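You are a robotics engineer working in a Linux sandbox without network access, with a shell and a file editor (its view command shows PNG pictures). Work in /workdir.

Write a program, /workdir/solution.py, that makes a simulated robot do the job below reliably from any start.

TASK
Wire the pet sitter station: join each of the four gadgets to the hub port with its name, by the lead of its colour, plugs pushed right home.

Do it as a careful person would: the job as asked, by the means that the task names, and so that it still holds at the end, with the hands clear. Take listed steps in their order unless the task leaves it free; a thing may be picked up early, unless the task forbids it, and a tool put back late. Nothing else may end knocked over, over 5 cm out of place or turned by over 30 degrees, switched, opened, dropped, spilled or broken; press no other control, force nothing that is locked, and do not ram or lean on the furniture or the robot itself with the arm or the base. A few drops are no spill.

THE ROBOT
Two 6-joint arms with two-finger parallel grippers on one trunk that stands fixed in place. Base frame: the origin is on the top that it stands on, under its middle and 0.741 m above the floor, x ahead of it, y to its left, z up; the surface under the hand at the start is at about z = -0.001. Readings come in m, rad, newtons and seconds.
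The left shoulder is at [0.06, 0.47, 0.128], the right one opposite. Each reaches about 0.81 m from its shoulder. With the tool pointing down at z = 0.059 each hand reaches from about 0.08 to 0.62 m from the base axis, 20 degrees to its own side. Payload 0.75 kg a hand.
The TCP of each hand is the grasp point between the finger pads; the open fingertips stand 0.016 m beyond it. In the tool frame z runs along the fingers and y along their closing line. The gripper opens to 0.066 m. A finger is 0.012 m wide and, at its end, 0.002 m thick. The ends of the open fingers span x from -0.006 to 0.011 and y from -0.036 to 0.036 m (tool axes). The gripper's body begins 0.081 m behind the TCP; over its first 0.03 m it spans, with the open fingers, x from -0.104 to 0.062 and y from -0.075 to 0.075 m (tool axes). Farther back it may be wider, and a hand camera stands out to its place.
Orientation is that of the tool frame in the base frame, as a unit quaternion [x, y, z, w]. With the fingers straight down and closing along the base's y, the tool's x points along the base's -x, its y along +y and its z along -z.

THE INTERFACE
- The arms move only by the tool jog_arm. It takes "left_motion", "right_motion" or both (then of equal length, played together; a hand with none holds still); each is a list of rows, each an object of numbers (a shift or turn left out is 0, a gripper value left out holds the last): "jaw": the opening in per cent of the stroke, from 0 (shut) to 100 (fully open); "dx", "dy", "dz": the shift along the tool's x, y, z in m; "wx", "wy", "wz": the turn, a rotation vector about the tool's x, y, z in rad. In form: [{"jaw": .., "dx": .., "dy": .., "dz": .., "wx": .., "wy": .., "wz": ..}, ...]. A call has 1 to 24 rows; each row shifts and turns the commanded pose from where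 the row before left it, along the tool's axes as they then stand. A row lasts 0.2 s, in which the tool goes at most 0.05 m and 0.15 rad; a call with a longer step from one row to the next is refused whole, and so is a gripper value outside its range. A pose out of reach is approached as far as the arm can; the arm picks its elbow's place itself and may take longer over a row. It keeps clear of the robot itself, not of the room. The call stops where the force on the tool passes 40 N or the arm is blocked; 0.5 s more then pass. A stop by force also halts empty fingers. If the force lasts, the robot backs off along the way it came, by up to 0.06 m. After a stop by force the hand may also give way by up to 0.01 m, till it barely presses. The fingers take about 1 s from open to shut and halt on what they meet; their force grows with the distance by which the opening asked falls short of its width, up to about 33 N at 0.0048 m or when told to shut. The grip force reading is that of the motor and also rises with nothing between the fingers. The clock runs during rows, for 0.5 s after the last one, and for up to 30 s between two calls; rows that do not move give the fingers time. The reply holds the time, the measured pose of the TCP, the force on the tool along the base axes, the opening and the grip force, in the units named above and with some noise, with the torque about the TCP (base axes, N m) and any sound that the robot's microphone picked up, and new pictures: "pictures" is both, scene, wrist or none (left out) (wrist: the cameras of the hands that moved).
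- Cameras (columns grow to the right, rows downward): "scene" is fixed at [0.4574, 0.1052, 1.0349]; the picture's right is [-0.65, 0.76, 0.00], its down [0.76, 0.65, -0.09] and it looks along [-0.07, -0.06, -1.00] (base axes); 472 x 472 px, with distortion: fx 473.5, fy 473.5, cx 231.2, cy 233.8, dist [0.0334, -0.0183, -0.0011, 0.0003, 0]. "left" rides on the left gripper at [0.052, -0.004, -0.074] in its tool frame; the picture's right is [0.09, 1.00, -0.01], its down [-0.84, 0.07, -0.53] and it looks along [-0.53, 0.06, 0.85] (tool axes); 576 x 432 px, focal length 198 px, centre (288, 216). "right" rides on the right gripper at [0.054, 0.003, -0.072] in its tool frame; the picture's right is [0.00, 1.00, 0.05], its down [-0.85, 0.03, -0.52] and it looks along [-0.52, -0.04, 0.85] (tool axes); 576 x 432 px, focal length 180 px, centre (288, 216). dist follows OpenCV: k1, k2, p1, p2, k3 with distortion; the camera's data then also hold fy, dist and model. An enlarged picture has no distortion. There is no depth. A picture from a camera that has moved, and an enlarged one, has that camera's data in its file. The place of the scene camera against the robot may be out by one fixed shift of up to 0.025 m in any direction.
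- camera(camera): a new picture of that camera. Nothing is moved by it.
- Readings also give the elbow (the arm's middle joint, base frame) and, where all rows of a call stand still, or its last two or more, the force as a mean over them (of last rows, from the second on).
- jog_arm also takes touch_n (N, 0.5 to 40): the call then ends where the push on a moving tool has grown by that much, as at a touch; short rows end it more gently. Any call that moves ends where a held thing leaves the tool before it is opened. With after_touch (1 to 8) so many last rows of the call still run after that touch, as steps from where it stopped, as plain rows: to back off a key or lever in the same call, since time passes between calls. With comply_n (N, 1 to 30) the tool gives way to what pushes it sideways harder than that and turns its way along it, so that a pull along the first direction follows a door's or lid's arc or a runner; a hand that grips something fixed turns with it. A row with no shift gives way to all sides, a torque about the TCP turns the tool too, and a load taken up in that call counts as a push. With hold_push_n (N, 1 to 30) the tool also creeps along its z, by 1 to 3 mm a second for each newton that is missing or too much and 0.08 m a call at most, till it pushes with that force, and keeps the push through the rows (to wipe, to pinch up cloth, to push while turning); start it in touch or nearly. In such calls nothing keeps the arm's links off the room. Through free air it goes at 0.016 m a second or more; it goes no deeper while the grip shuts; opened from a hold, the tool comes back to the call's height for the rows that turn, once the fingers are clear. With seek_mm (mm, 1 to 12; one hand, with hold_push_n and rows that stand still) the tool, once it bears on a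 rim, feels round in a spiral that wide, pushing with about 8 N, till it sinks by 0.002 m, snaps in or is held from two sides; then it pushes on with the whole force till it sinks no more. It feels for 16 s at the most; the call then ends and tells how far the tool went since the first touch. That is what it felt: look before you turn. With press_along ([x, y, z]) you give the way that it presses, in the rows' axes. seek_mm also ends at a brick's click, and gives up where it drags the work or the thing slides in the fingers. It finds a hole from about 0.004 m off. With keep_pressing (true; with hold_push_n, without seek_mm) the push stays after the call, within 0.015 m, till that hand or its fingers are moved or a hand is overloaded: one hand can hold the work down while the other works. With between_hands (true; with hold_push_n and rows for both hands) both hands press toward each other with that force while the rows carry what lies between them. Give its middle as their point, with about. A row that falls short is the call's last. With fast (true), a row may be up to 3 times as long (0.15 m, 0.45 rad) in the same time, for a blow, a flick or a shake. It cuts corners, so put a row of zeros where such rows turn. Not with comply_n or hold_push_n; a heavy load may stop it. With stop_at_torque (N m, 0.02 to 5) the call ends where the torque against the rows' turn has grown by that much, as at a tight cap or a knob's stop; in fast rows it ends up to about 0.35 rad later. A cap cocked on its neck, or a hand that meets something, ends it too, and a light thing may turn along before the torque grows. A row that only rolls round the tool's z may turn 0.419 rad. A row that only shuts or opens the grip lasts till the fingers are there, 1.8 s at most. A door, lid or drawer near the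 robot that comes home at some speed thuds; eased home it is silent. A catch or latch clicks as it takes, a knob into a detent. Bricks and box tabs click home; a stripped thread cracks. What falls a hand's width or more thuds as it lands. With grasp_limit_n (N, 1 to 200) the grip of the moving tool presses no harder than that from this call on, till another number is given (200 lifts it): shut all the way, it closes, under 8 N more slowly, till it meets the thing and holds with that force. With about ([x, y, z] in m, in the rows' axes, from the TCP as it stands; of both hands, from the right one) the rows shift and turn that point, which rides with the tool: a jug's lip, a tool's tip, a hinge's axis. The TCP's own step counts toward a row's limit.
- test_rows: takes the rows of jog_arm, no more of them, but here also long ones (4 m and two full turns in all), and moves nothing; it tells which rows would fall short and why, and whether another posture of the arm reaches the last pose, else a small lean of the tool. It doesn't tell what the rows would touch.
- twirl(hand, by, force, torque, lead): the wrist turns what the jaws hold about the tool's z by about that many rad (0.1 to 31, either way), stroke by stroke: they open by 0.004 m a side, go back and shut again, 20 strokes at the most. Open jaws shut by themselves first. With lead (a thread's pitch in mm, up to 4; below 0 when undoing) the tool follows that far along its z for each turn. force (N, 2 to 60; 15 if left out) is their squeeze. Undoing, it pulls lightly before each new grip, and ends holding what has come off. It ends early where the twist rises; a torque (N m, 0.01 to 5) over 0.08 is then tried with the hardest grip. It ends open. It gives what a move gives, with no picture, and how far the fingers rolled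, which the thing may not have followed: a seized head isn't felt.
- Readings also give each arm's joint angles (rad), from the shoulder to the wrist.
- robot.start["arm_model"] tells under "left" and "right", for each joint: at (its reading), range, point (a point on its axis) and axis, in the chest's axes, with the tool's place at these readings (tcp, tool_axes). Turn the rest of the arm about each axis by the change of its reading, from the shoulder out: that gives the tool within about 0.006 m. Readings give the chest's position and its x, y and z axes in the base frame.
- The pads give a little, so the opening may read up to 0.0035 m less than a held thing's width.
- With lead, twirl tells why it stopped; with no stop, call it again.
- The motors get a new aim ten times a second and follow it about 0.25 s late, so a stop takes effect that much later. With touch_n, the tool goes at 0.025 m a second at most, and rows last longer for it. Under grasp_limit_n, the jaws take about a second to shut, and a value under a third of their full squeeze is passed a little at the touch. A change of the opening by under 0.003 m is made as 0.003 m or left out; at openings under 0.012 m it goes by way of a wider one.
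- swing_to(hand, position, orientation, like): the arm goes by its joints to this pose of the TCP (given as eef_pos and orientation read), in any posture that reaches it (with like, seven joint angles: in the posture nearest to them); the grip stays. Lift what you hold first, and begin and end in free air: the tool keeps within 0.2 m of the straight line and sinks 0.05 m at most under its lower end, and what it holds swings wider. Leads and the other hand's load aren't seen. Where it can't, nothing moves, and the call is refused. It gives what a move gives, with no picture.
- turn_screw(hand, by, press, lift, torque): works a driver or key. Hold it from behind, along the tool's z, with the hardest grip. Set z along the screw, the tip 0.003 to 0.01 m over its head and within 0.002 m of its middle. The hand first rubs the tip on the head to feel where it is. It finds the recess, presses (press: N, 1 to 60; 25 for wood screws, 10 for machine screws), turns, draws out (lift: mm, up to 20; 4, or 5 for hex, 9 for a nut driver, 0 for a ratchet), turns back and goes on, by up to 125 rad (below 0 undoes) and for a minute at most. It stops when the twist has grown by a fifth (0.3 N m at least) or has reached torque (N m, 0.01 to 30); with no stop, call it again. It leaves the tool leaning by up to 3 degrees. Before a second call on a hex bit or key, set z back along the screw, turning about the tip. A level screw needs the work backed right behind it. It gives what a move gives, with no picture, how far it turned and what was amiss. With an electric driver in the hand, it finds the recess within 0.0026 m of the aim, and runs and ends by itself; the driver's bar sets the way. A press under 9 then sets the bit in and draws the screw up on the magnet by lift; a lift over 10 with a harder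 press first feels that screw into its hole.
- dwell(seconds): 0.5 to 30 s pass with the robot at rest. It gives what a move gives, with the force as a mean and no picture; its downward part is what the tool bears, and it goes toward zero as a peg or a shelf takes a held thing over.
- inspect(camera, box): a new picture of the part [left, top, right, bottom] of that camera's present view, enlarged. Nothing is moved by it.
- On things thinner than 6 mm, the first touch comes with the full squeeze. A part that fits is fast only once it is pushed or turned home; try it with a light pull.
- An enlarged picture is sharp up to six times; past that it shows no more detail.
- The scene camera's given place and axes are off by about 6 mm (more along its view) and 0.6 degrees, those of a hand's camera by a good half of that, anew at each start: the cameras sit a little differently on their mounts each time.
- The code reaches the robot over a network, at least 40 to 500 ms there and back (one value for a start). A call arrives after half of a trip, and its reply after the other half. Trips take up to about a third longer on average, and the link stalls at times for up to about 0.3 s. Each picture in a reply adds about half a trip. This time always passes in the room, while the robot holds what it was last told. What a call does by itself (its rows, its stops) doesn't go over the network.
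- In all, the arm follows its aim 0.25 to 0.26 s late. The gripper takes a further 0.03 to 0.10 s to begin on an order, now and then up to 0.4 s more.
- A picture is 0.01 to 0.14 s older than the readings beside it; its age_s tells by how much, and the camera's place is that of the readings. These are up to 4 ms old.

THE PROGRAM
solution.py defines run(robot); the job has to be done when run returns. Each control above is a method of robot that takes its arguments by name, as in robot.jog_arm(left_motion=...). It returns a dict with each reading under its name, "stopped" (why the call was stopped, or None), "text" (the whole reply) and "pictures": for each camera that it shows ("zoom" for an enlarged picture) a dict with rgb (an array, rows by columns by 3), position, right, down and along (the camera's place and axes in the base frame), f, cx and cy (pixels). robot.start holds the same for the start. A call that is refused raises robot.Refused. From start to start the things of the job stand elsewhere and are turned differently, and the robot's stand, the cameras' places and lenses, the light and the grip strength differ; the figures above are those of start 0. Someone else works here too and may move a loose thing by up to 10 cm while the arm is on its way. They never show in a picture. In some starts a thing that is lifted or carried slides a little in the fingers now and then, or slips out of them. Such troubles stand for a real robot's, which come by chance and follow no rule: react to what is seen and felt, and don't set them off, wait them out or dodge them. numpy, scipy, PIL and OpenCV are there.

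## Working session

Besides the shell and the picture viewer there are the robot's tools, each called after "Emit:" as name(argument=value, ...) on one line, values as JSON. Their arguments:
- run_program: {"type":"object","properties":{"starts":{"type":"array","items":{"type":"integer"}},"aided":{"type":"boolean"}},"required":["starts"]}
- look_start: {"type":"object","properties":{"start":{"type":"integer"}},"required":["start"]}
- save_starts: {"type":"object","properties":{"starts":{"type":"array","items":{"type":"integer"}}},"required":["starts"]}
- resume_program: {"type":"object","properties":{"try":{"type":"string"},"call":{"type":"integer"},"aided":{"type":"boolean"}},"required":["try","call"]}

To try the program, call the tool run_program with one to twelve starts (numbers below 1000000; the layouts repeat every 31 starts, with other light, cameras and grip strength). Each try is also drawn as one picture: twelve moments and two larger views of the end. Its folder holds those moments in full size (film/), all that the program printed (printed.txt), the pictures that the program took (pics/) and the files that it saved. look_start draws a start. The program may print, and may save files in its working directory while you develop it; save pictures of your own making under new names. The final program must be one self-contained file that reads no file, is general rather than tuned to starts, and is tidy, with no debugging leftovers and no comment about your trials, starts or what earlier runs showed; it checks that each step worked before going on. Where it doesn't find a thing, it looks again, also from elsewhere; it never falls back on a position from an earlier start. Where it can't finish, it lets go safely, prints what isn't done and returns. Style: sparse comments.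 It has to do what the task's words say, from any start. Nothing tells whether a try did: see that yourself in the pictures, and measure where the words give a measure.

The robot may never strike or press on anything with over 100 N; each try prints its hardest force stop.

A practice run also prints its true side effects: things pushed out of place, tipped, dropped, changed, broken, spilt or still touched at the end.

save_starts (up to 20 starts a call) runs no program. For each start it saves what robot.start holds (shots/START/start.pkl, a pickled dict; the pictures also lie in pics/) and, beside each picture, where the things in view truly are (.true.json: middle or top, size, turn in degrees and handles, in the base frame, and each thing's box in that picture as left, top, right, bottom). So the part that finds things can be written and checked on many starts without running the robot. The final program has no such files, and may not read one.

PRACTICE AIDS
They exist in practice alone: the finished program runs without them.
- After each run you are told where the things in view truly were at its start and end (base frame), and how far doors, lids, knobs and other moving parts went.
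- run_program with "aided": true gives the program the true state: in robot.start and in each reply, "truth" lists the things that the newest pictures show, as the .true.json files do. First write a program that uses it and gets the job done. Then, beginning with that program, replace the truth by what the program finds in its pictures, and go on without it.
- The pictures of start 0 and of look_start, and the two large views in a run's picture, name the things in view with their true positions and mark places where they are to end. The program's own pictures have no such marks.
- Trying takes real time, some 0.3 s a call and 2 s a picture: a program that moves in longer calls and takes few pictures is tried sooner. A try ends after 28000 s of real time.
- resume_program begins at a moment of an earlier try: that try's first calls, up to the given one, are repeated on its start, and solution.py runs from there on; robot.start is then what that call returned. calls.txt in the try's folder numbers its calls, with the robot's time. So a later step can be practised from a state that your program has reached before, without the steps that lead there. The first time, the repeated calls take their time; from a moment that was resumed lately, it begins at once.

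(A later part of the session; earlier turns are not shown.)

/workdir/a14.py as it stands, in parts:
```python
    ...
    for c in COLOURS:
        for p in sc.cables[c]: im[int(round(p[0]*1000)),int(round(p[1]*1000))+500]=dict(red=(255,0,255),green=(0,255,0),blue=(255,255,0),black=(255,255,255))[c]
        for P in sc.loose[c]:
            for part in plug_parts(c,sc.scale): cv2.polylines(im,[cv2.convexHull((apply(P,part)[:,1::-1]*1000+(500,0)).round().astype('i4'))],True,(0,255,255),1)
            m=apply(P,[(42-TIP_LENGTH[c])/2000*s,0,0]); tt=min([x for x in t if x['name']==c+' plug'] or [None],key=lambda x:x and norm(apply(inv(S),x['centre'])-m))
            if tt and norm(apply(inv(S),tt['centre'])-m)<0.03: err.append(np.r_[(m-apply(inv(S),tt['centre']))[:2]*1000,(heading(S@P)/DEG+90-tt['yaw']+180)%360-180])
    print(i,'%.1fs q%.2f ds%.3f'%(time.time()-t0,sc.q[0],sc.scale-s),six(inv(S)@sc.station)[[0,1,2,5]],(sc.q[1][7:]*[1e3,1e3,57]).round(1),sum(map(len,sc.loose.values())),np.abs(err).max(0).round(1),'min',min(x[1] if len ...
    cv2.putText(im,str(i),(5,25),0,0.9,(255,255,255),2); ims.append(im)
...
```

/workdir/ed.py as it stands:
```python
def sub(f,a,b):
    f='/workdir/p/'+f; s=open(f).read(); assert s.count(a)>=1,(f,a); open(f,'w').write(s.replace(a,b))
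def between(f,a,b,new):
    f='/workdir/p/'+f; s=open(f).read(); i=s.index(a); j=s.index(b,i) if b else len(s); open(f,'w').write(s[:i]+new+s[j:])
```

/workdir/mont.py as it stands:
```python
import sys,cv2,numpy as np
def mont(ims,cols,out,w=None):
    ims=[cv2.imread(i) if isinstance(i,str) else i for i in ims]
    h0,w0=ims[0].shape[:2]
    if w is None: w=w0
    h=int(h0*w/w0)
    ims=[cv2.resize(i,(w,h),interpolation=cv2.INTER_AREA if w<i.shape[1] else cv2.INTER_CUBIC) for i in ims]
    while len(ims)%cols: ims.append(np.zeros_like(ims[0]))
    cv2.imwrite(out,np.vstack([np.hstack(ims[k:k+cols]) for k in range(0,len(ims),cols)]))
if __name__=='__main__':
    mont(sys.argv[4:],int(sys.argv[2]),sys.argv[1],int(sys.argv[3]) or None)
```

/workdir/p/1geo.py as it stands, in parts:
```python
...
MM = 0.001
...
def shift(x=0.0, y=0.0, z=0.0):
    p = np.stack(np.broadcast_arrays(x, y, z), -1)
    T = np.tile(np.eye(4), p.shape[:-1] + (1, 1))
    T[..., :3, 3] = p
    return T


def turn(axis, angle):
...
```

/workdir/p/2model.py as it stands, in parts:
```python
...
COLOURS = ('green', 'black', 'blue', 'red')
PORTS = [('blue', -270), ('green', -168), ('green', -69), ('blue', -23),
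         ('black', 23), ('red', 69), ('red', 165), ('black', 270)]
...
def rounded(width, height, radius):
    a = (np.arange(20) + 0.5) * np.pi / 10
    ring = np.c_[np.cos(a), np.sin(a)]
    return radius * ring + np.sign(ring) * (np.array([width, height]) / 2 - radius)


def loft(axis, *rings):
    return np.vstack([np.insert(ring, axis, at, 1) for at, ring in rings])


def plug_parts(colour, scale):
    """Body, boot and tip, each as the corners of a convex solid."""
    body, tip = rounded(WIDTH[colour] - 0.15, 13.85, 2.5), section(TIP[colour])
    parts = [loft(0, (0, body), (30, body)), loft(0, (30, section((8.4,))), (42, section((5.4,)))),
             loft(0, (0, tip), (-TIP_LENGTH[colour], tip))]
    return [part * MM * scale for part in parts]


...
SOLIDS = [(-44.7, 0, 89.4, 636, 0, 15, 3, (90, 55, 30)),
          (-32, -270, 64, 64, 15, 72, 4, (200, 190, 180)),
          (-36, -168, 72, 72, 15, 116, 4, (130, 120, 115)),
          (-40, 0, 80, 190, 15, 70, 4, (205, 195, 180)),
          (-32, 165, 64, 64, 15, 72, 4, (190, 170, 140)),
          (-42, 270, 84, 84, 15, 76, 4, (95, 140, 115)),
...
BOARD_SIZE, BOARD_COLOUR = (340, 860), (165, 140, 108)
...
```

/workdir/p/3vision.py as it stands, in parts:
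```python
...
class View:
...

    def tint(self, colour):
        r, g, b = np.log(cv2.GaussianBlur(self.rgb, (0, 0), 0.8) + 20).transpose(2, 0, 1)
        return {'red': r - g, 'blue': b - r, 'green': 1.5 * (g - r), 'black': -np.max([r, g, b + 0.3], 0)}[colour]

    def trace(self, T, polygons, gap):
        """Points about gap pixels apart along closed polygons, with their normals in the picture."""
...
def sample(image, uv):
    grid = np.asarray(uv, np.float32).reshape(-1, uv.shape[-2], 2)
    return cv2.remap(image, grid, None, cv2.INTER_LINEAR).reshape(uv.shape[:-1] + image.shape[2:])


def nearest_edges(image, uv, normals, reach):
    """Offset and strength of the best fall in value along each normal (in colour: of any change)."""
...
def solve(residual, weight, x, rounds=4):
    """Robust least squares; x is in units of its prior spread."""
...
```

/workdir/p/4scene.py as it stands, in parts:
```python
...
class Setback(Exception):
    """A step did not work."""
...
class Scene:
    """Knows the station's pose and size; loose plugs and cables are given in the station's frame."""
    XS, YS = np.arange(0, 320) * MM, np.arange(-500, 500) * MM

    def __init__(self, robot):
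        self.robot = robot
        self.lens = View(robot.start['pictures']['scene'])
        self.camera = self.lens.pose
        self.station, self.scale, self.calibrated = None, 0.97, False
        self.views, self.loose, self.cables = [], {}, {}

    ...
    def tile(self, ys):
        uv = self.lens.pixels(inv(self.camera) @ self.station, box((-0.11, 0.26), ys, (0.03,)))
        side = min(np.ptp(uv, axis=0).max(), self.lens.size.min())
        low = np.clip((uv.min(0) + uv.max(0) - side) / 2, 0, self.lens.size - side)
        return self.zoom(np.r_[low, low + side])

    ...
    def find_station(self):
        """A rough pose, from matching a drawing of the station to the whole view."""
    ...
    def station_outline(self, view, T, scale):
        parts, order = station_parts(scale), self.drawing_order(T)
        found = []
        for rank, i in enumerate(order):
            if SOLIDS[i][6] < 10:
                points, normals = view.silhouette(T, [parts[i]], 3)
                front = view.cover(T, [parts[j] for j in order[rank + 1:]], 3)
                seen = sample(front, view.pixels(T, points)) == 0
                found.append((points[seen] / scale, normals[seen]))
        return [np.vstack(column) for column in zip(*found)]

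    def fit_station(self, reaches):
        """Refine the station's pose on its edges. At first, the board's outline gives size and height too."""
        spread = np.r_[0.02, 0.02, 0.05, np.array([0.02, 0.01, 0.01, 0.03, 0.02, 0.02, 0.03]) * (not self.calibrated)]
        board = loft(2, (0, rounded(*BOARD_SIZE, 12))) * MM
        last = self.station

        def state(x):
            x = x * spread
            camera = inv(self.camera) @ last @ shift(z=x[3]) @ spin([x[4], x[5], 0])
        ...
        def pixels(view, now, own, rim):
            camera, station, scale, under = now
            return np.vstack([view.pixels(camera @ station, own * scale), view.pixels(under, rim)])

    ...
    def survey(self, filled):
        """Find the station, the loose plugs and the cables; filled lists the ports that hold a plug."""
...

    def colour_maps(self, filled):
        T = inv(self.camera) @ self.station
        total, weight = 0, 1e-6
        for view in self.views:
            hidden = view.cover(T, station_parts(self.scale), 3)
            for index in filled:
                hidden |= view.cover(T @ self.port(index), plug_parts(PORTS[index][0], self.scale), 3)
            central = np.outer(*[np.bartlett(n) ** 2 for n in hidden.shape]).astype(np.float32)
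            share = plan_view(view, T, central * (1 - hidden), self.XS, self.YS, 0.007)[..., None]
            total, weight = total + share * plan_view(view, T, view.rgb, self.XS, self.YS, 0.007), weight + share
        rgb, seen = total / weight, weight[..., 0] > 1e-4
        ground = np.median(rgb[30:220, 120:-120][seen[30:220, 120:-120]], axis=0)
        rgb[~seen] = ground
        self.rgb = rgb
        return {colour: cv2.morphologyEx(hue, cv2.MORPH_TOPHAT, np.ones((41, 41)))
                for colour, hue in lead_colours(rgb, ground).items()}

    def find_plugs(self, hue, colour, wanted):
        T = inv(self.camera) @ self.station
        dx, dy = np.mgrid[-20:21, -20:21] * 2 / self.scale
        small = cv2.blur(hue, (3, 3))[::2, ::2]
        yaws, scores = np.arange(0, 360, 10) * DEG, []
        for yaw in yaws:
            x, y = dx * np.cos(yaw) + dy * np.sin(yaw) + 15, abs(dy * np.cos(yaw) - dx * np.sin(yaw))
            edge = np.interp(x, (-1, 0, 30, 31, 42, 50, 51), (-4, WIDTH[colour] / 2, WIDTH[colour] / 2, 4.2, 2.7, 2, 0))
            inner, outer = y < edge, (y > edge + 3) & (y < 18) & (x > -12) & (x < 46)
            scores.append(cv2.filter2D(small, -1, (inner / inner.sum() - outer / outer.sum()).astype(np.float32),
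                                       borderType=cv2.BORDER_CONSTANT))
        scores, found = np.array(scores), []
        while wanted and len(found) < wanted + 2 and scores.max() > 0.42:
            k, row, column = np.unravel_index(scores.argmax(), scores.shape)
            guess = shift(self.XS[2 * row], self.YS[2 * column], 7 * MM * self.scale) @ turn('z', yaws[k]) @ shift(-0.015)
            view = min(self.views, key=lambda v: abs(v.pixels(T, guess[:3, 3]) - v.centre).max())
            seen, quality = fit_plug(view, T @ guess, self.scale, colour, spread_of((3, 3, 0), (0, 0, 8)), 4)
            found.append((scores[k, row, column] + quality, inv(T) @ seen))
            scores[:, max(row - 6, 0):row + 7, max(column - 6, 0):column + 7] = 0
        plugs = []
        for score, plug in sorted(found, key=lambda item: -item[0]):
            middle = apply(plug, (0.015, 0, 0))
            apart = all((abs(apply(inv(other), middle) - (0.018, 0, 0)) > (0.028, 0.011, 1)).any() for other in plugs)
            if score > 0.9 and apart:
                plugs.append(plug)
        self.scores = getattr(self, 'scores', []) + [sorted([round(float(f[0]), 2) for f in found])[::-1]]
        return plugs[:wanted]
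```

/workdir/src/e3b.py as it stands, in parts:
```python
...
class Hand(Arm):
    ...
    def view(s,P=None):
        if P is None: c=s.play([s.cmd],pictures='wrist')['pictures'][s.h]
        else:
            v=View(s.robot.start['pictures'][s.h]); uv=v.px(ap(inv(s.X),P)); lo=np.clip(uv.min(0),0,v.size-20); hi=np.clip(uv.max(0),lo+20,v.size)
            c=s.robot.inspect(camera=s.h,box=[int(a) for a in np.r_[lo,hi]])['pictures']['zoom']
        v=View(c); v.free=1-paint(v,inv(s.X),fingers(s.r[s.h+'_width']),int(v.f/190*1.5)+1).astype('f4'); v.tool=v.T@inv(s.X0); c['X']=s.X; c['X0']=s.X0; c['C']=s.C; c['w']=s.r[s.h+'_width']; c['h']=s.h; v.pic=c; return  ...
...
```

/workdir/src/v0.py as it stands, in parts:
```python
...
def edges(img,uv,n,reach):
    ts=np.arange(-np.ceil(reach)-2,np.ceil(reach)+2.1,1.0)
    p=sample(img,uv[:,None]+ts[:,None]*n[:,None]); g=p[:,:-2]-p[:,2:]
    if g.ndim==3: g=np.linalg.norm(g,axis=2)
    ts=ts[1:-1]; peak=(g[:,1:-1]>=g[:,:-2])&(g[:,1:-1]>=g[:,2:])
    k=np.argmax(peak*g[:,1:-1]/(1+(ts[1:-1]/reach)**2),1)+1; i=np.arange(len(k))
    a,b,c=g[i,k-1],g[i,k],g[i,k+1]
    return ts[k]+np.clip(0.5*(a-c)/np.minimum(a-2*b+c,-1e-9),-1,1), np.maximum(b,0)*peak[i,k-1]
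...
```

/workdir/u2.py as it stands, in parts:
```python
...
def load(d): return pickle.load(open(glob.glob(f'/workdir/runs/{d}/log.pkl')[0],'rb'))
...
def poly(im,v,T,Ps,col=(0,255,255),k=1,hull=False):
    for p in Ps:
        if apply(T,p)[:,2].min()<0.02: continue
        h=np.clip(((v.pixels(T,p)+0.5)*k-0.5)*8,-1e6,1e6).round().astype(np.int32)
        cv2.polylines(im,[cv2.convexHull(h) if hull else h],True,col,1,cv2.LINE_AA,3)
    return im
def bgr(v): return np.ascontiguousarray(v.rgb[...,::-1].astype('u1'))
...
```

View /workdir/v/m.png

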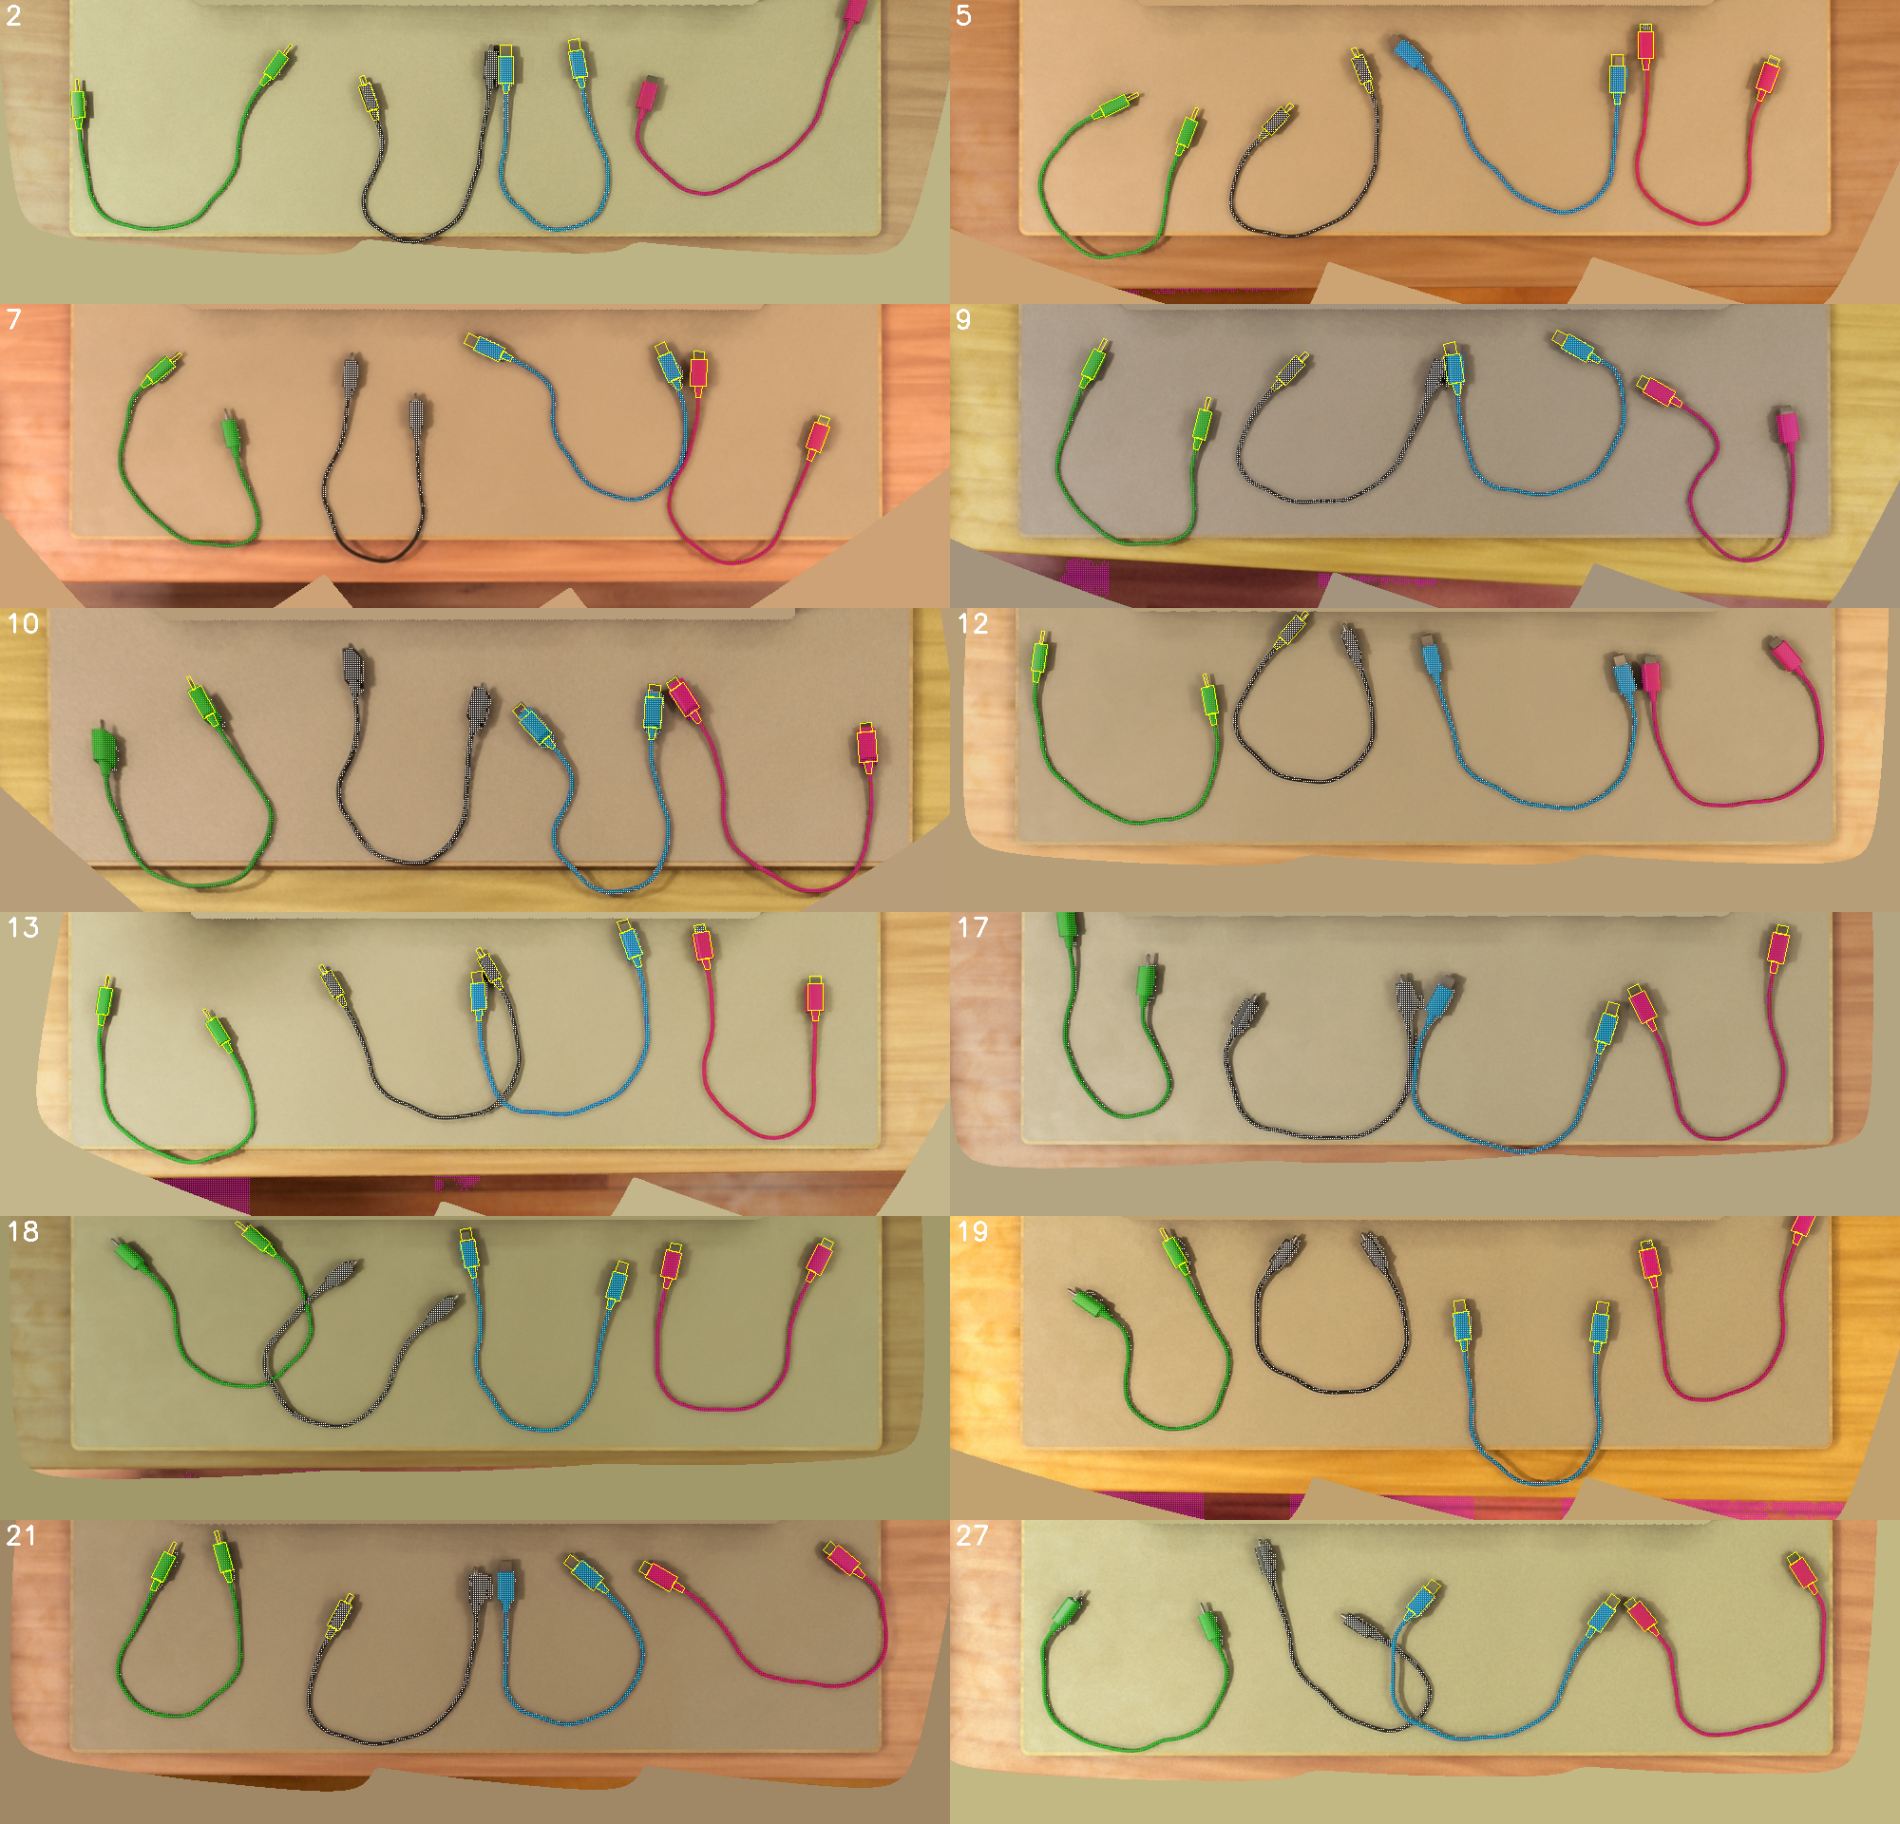

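```bash
cd /workdir && cat > a15.py <<'E'
from u2 import *
ims=[]
for i in (10,12,17):
    L=load(f'012_start{i}'); z=[r['pictures']['zoom'] for n,k,r,t in L if n=='inspect']
    print(i,[ (p['rgb'].shape,round(p['f']),np.round(p['along'],3).tolist()) for p in z][:3], z[0]['position'])
    ims+=[np.ascontiguousarray(p['rgb'][...,::-1]) for p in z]
mont(ims,4,'v/m.png',470)
E
python3 a15.py
```

```text
10 [((472, 472, 3), 485, [-0.631, -0.383, -0.674]), ((472, 472, 3), 958, [-0.631, -0.383, -0.674]), ((472, 472, 3), 940, [-0.631, -0.383, -0.674])] [0.934 0.402 0.726]
12 [((472, 472, 3), 455, [-0.028, 0.028, -0.999]), ((472, 472, 3), 1282, [-0.028, 0.028, -0.999]), ((472, 472, 3), 1294, [-0.028, 0.028, -0.999])] [0.403 0.086 1.087]
17 [((472, 472, 3), 354, [-0.003, -0.222, -0.975]), ((472, 472, 3), 1309, [-0.003, -0.222, -0.975]), ((472, 472, 3), 1232, [-0.003, -0.222, -0.975])] [0.55  0.264 1.019]
```

View /workdir/v/m.png

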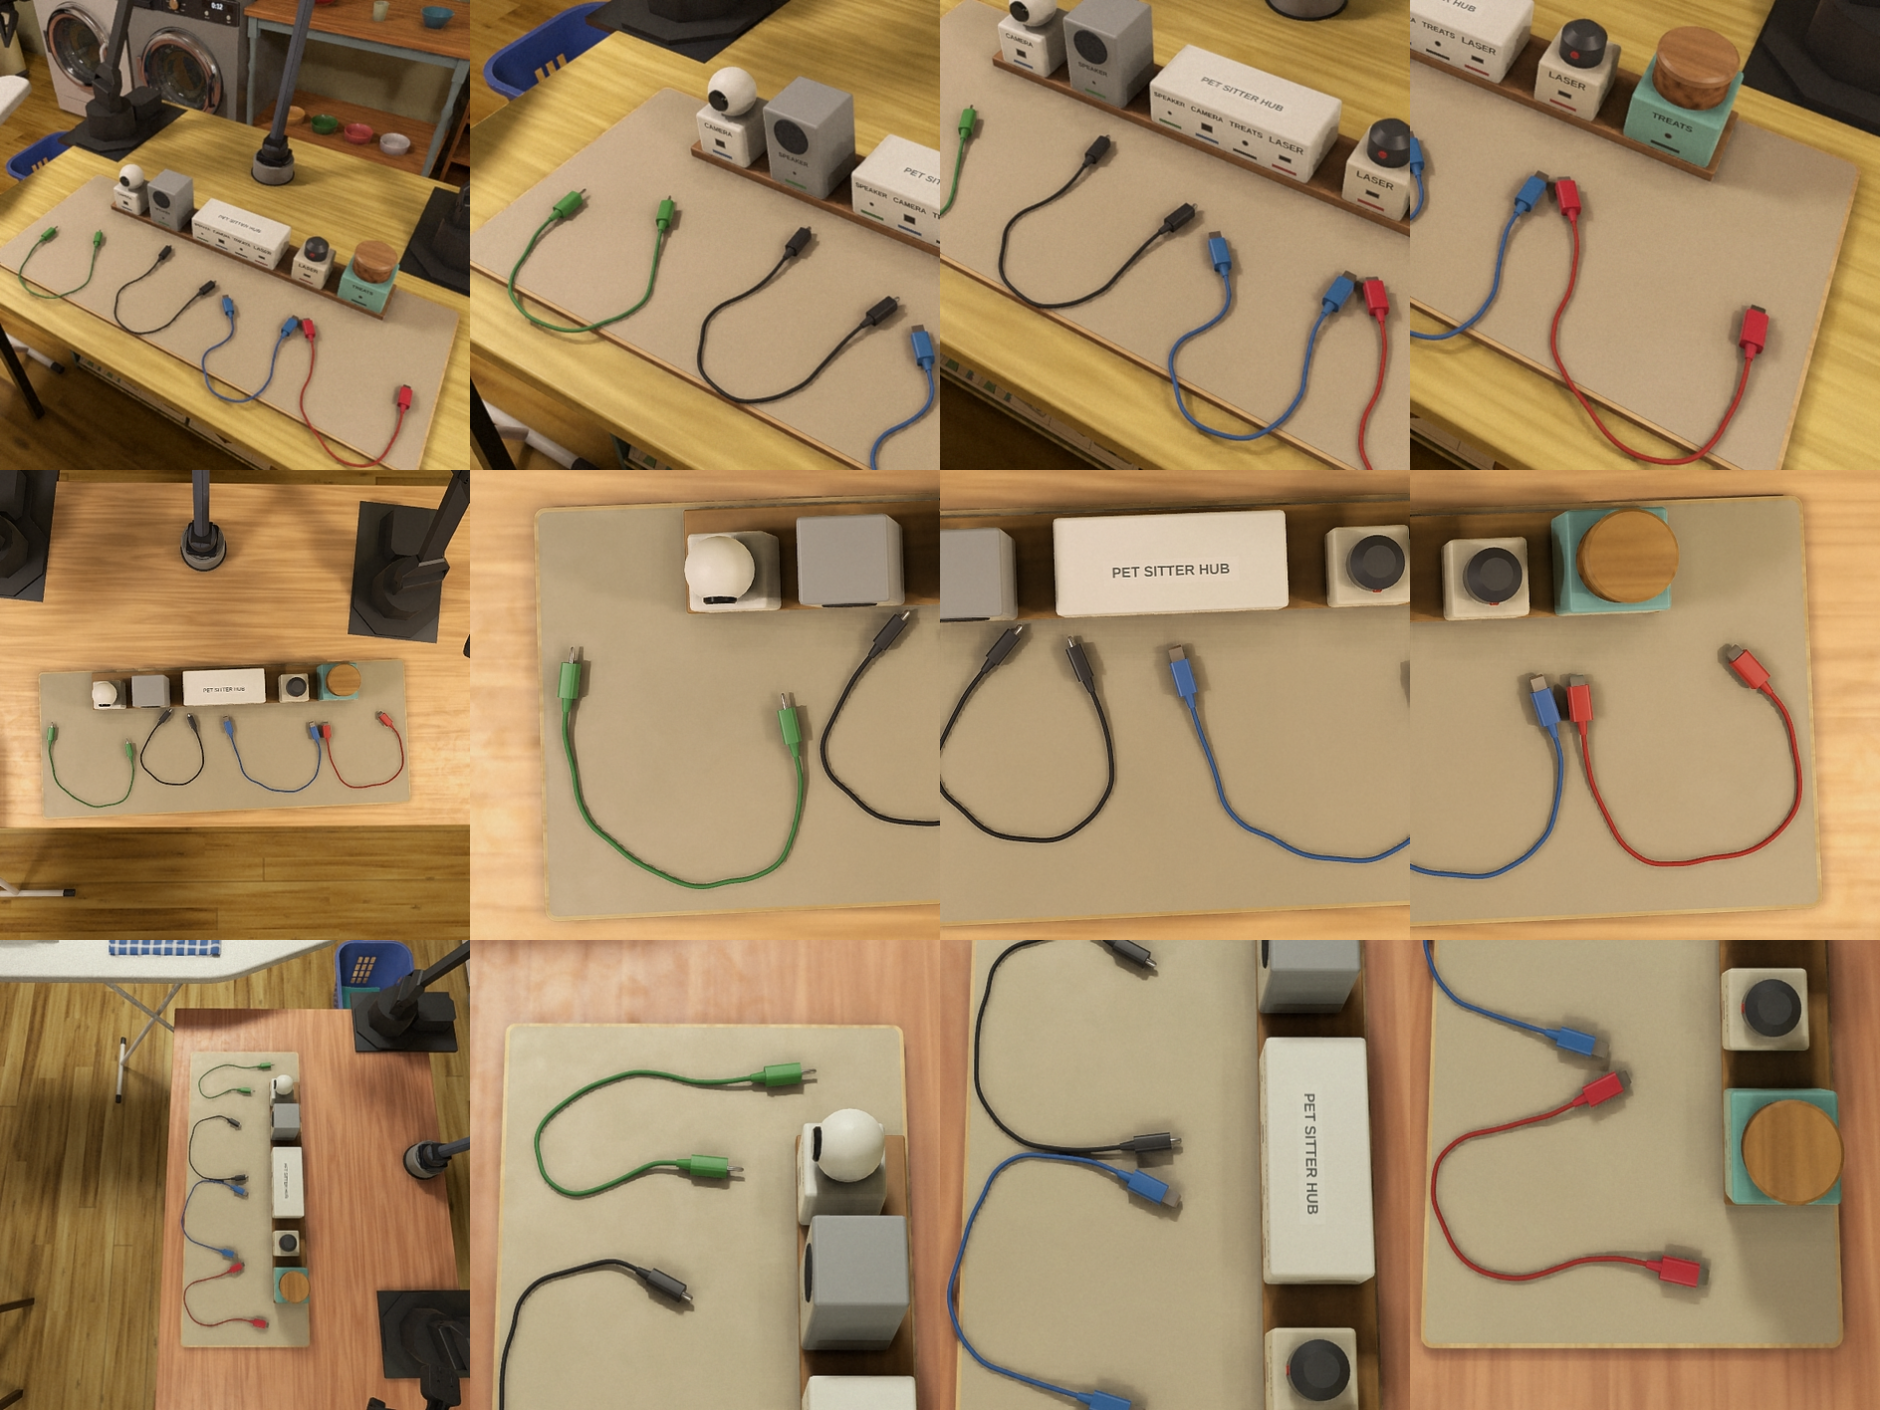

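```bash
cd /workdir && cat > a15.py <<'E'
from u2 import *
import u2
class Fake:
    def __init__(s,L): s.start=L[0][2]; s.z=[r for n,k,r,t in L if n=='inspect' and k['camera']=='scene']
    def inspect(s,**k): return s.z.pop(0)
old=u2.fit_plug; ims=[]
def fp(view,g,s,c,sp,w):
    T,q=old(view,g,s,c,sp,w); uv=view.pixels(g,np.array([0.015,0,0])).astype(int)
    im=cv2.resize(bgr(view),None,fx=3,fy=3); poly(im,view,g,plug_parts(c,s),(255,255,255),3,True); poly(im,view,T,plug_parts(c,s),(0,255,255),3,True)
    im=cv2.getRectSubPix(im,(220,220),tuple(map(float,uv*3))); cv2.putText(im,'%.2f'%q,(5,20),0,0.7,(255,255,255),2); ims.append(im); return T,q
u2.fit_plug=fp
for i in (12,17,21):
    sc=Scene(Fake(load(f'012_start{i}'))); sc.survey([]); print(sc.scores)
mont(ims,8,'v/m.png',220)
E
python3 a15.py
```

```text
[[1.88, 1.84, 1.13, 1.06], [1.77, 1.03, 0.77, 0.62], [0.89, 0.88, 0.61, 0.6], [0.89, 0.88, 0.58, 0.5]]
[[0.87, 0.87, 0.66, 0.6], [0.78, 0.67, 0.66, 0.54], [1.88, 1.4, 0.88, 0.59], [1.89, 1.89, 1.4, 1.02]]
[[1.87, 1.86, 1.42, 1.12], [1.78, 1.2, 0.8, 0.6], [0.9, 0.89, 0.65, 0.56], [0.94, 0.92, 0.57, 0.54]]
```

View /workdir/v/m.png

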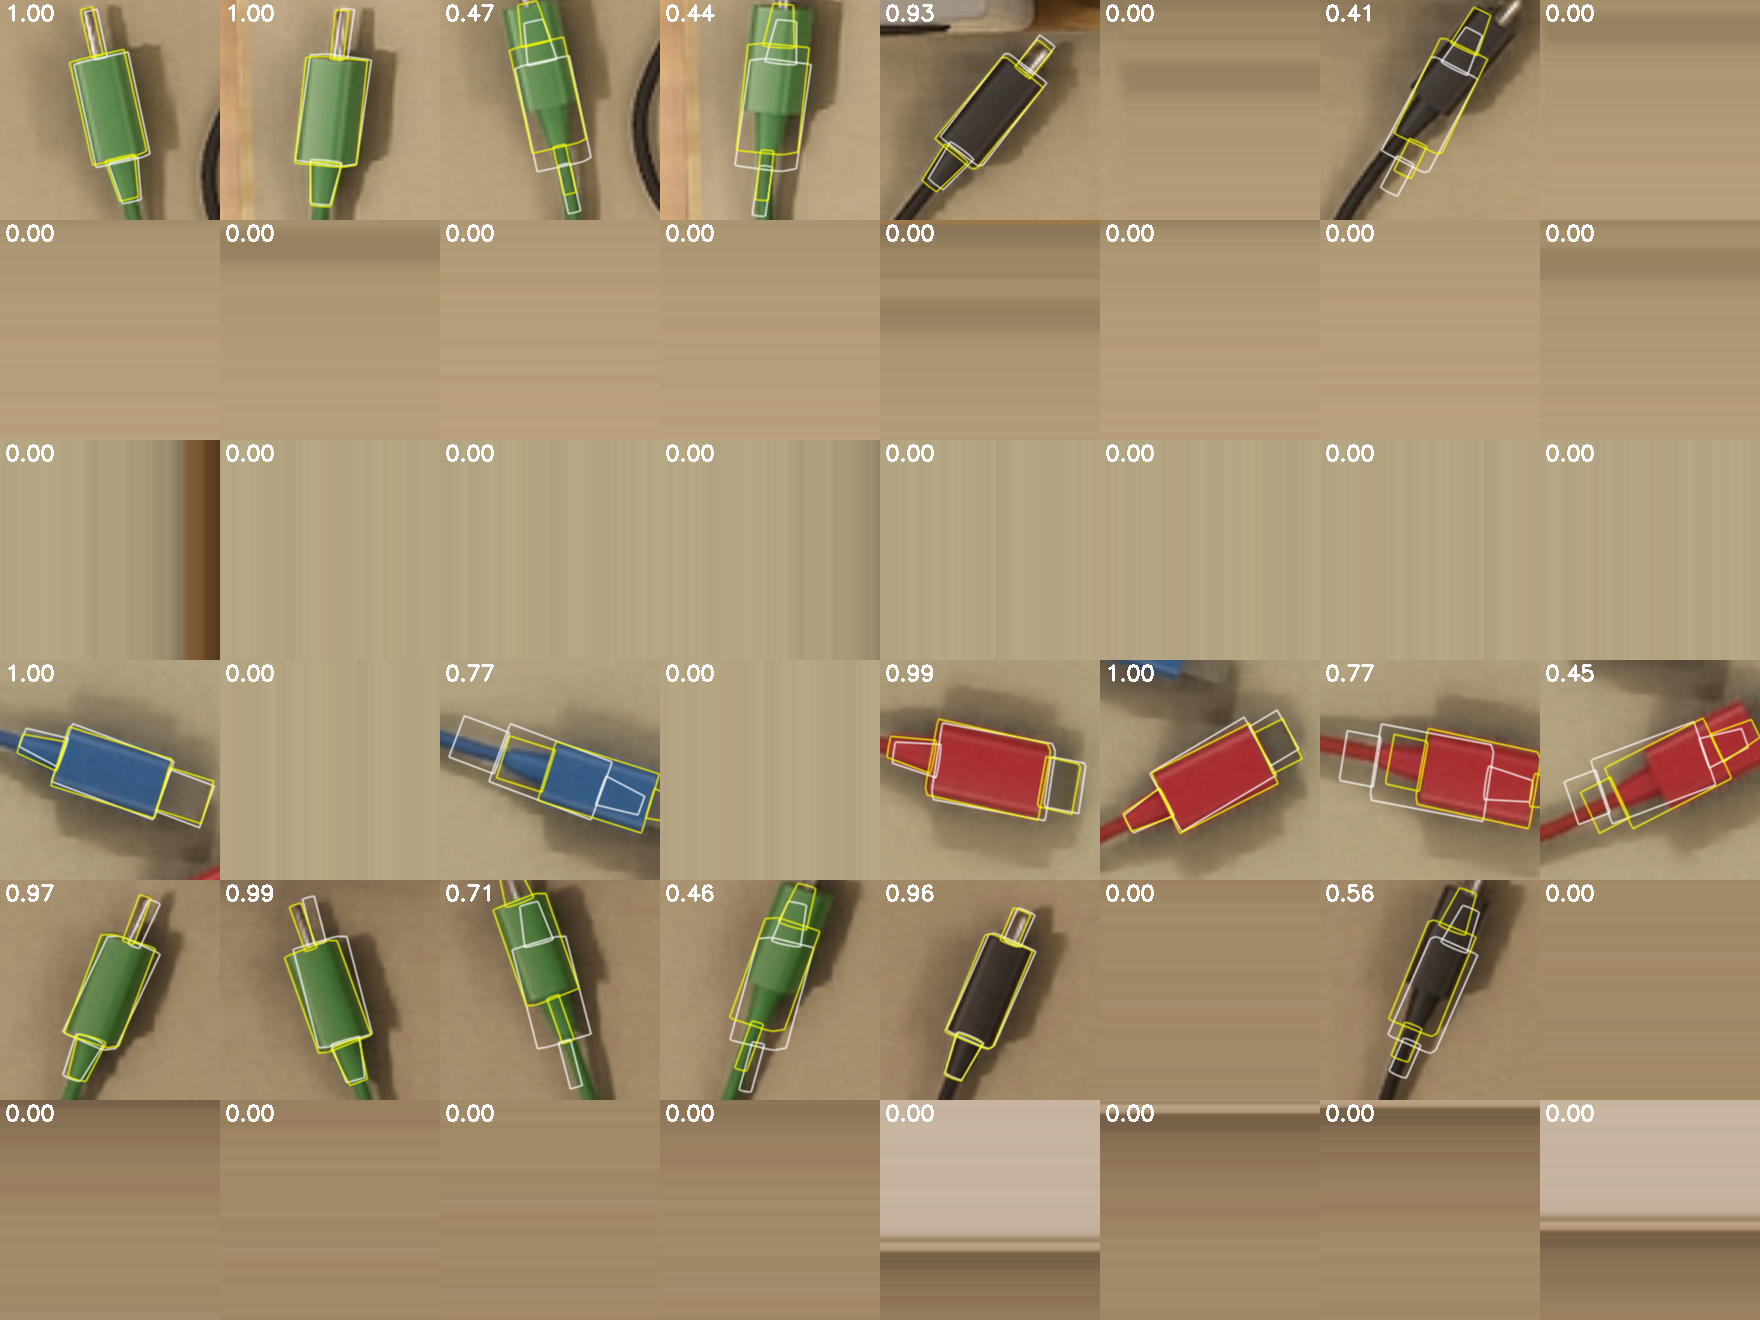

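```bash
cd /workdir && cat > e.py <<'E'
from ed import *
sub('4scene.py',"guess[:3, 3]) - v.centre).max())","guess[:3, 3]) - v.size / 2).max())")
sub('4scene.py',"np.arange(0, 320) * MM","np.arange(-80, 300) * MM")
sub('4scene.py',"rgb[30:220, 120:-120][seen[30:220, 120:-120]]","rgb[110:300, 120:-120][seen[110:300, 120:-120]]")
sub('4scene.py',"if score > 0.9 and apart","if score > 1.05 and apart")
between('4scene.py',"    def fit_station(","    def colour_maps",'''    def fit_station(self):
        """Refine the station's pose on its edges; until calibrated, also its size and the camera's lean."""
        spread = np.r_[0.02, 0.02, 0.05, np.array([0.05, 0.01]) * (not self.calibrated)]
        last = self.station

        def state(x):
            x = x * spread
            return inv(self.camera) @ last @ turn('x', x[4]), shift(x[0], x[1]) @ turn('z', x[2]), self.scale + x[3]

        x = np.zeros(5)
        images = [view.logarithm() for view in self.views]
        for reach in (16, 10, 6, 4, 3, 3):
            (camera, station, scale), edges, weights, hits = state(x), [], [], []
            for view, image in zip(self.views, images):
                points, normals = self.station_outline(view, camera @ station, scale)
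                uv = view.pixels(camera @ station, points)
                offset, strength = nearest_edges(image, uv, normals, reach)
                inside = (abs(uv - view.size / 2) < view.size / 2 - reach - 5).all(1)
                weights.append(inside * np.minimum(strength / 0.15, 1) ** 2)
                hits.append((weights[-1] * (abs(offset) < 2))[inside])
                edges.append((view, points / scale, uv + offset[:, None] * normals, normals))

            def residual(y):
                camera, station, scale = state(y)
                return np.concatenate([((view.pixels(camera @ station, points * scale) - uv) * normals).sum(1)
                                       for view, points, uv, normals in edges]) / (0.35 * reach)

            x = solve(residual, 0.3 * np.concatenate(weights), x)
        if np.concatenate(hits).mean() < 0.62:
            return False
        camera, station, self.scale = state(x)
        self.camera, self.station = last @ inv(camera), last @ station
        self.q = np.concatenate(hits).mean(), x * spread  #DBG
        return True

    def calibrate(self):
        """The board's size is fixed, so how large it looks gives the camera's distance and the station's size."""
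        T, ratios = inv(self.camera) @ self.station, np.arange(0.9, 1.1, 0.002)
        scores = np.zeros(len(ratios))
        for view in self.views:
            image = view.logarithm()
            for k, ratio in enumerate(ratios):
                rim = (rounded(*BOARD_SIZE, 12) + (120, 0)) * ratio + (SOLIDS[0][0] * self.scale, 0)
                points, normals = view.trace(T, [loft(2, (0, rim)) * MM], 4)
                uv = view.pixels(T, points)
                inside = (abs(uv - view.size / 2) < view.size / 2 - 6).all(1) & (points[:, 0] > 0)
                contrast = norm(sample(image, uv - 2 * normals) - sample(image, uv + 2 * normals), axis=1)
                scores[k] += np.sqrt(contrast[inside]).sum()
        ratio = ratios[np.convolve(scores, np.bartlett(9), 'same').argmax()]
        middle = self.camera[:3, 3] + (self.station[:3, 3] - self.camera[:3, 3]) / ratio
        self.camera = shift(z=self.station[2, 3] - middle[2]) @ self.camera
        self.station[:2, 3] = middle[:2]
        self.scale, self.calibrated = self.scale / ratio, True

    def survey(self, filled):
        """Find the station, the loose plugs and the cables; filled lists the ports that hold a plug."""
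        for afresh in (self.station is None, True):
            if afresh:
                self.find_station()
            self.views = [self.tile(ys) for ys in ((-0.47, -0.12), (-0.17, 0.17), (0.12, 0.47))]
            if self.fit_station():
                break
        else:
            raise Setback('the station does not show clearly')
        if not self.calibrated:
            self.calibrate()
        hues = self.colour_maps(filled)
        for colour in COLOURS:
            wanted = 2 - sum(PORTS[index][0] == colour for index in filled)
            self.loose[colour] = self.find_plugs(hues[colour], colour, wanted)
            rows, columns = np.nonzero(hues[colour][::2, ::2] > 0.6)
            self.cables[colour] = np.c_[self.XS[2 * rows], self.YS[2 * columns]]

''')
sub('4scene.py',"        self.rgb = rgb\n","        self.rgb = rgb  #DBG\n")
sub('4scene.py',"for f in found])[::-1]]\n","for f in found])[::-1]]  #DBG\n")
sub('3vision.py',"""    def tint(self, colour):
        r, g, b = np.log(cv2.GaussianBlur(self.rgb, (0, 0), 0.8) + 20).transpose(2, 0, 1)
""","""    def logarithm(self):
        return np.log(cv2.GaussianBlur(self.rgb, (0, 0), 0.8) + 20)

    def tint(self, colour):
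        r, g, b = self.logarithm().transpose(2, 0, 1)
""")
s=open('a14.py').read()
s=s.replace("im[int(round(p[0]*1000)),","im[int(round(p[0]*1000))+80,").replace("+(500,0))","+(500,80))").replace("(sc.q[1][7:]*[1e3,1e3,57]).round(1),","")
open('a14.py','w').write(s)
E
python3 e.py; python3 a14.py 012
```

```text
2 FAIL IndexError('pop from empty list')
5 2.9s q0.62 ds-0.075 [-14.3  12.8  -3.   -0.2] 8 [ 4.9 10.7  3.9] min 1.41 3rd 1.23
7 FAIL IndexError('pop from empty list')
9 2.6s q0.95 ds-0.014 [-2.7  4.2  3.   0.2] 8 [3.4 2.9 1.6] min 1.47 3rd 1.17
10 2.5s q0.90 ds-0.033 [13.2 -6.9 -5.   1.1] 8 [2.9 9.1 2.6] min 1.72 3rd 1.57
12 2.9s q0.65 ds-0.079 [ 6.2  4.9 -5.   0. ] 8 [ 2.1 12.1  1.9] min 1.45 3rd 1.17
13 FAIL IndexError('pop from empty list')
17 2.5s q0.84 ds-0.001 [ 4.6 -0.1  2.  -0.7] 8 [4.3 7.1 1.3] min 1.53 3rd 1.4
18 2.5s q0.71 ds-0.040 [ -8.9 -12.5   3.   -0.4] 8 [ 3.1 12.5  1.2] min 1.68 3rd 1.2
19 2.8s q0.74 ds-0.078 [-2.  -0.9  3.   0.2] 8 [3.2 6.8 2.3] min 1.54 3rd 1.21
21 2.5s q0.76 ds0.009 [ 3.5  5.  -4.  -0.1] 8 [1.5 1.9 1.5] min 1.47 3rd 1.42
27 FAIL IndexError('pop from empty list')
```

```bash
cd /workdir && python3 - <<'E'
from ed import *
sub('4scene.py',"found.append((points[seen] / scale, normals[seen]))","found.append((points[seen], normals[seen]))")
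E
python3 a14.py 012; python3 a14.py 006
```

```text
2 2.8s q0.94 ds-0.006 [13.   0.4  0.   0.1] 8 [3.5 2.5 1. ] min 1.41 3rd 1.3
5 2.6s q0.92 ds-0.004 [-11.2   7.9  -3.   -0.1] 8 [2.7 1.2 1.8] min 1.72 3rd 1.2
7 2.4s q0.93 ds-0.005 [ 9.6  2.3  1.  -0.6] 8 [1.1 1.5 2.1] min 1.84 3rd 1.35
9 2.5s q0.93 ds-0.005 [-2.3  4.1  3.   0.2] 8 [3.1 2.4 1.8] min 1.48 3rd 1.33
10 2.8s q0.92 ds-0.010 [10.9 -7.7 -5.   0.3] 8 [2.  3.9 4.3] min 1.63 3rd 1.49
12 2.6s q0.90 ds-0.002 [ 6.7  5.2 -5.   0. ] 8 [1.1 3.3 0.7] min 1.71 3rd 1.26
13 2.5s q0.92 ds-0.003 [-2.5 -4.2  2.  -0.1] 8 [1.7 2.1 1.3] min 1.55 3rd 1.45
17 2.5s q0.93 ds-0.009 [ 4.4  0.3  2.  -0.8] 8 [4.3 2.8 1.3] min 1.59 3rd 1.41
18 2.5s q0.90 ds-0.003 [-8.1 -6.2  3.  -0.2] 8 [1.4 2.1 2. ] min 1.59 3rd 1.36
19 2.6s q0.93 ds-0.004 [-1.3  0.4  3.   0.2] 8 [2.1 2.3 2.5] min 1.62 3rd 1.4
21 2.5s q0.94 ds-0.005 [ 3.4  5.2 -4.  -0.1] 8 [1.9 2.4 1.1] min 1.45 3rd 1.4
27 2.3s q0.97 ds-0.007 [-7.9  8.4 -3.   0.4] 8 [1.3 1.9 1. ] min 1.62 3rd 1.3
0 2.5s q0.95 ds-0.007 [ 2.   3.7 -5.   0.1] 8 [1.1 0.7 0.8] min 1.76 3rd 1.39
3 2.3s q0.94 ds-0.006 [ 3.8 -5.2  2.  -0. ] 8 [2.2 0.9 1. ] min 1.82 3rd 1.4
10 FAIL IndexError('pop from empty list')
19 2.6s q0.94 ds-0.006 [-1.2  0.5  3.   0.2] 8 [1.8 1.6 2.3] min 1.63 3rd 1.43
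25 2.3s q0.96 ds-0.003 [-7.1  6.2  0.  -0.1] 8 [1.3 1.5 1.6] min 1.76 3rd 1.17
```

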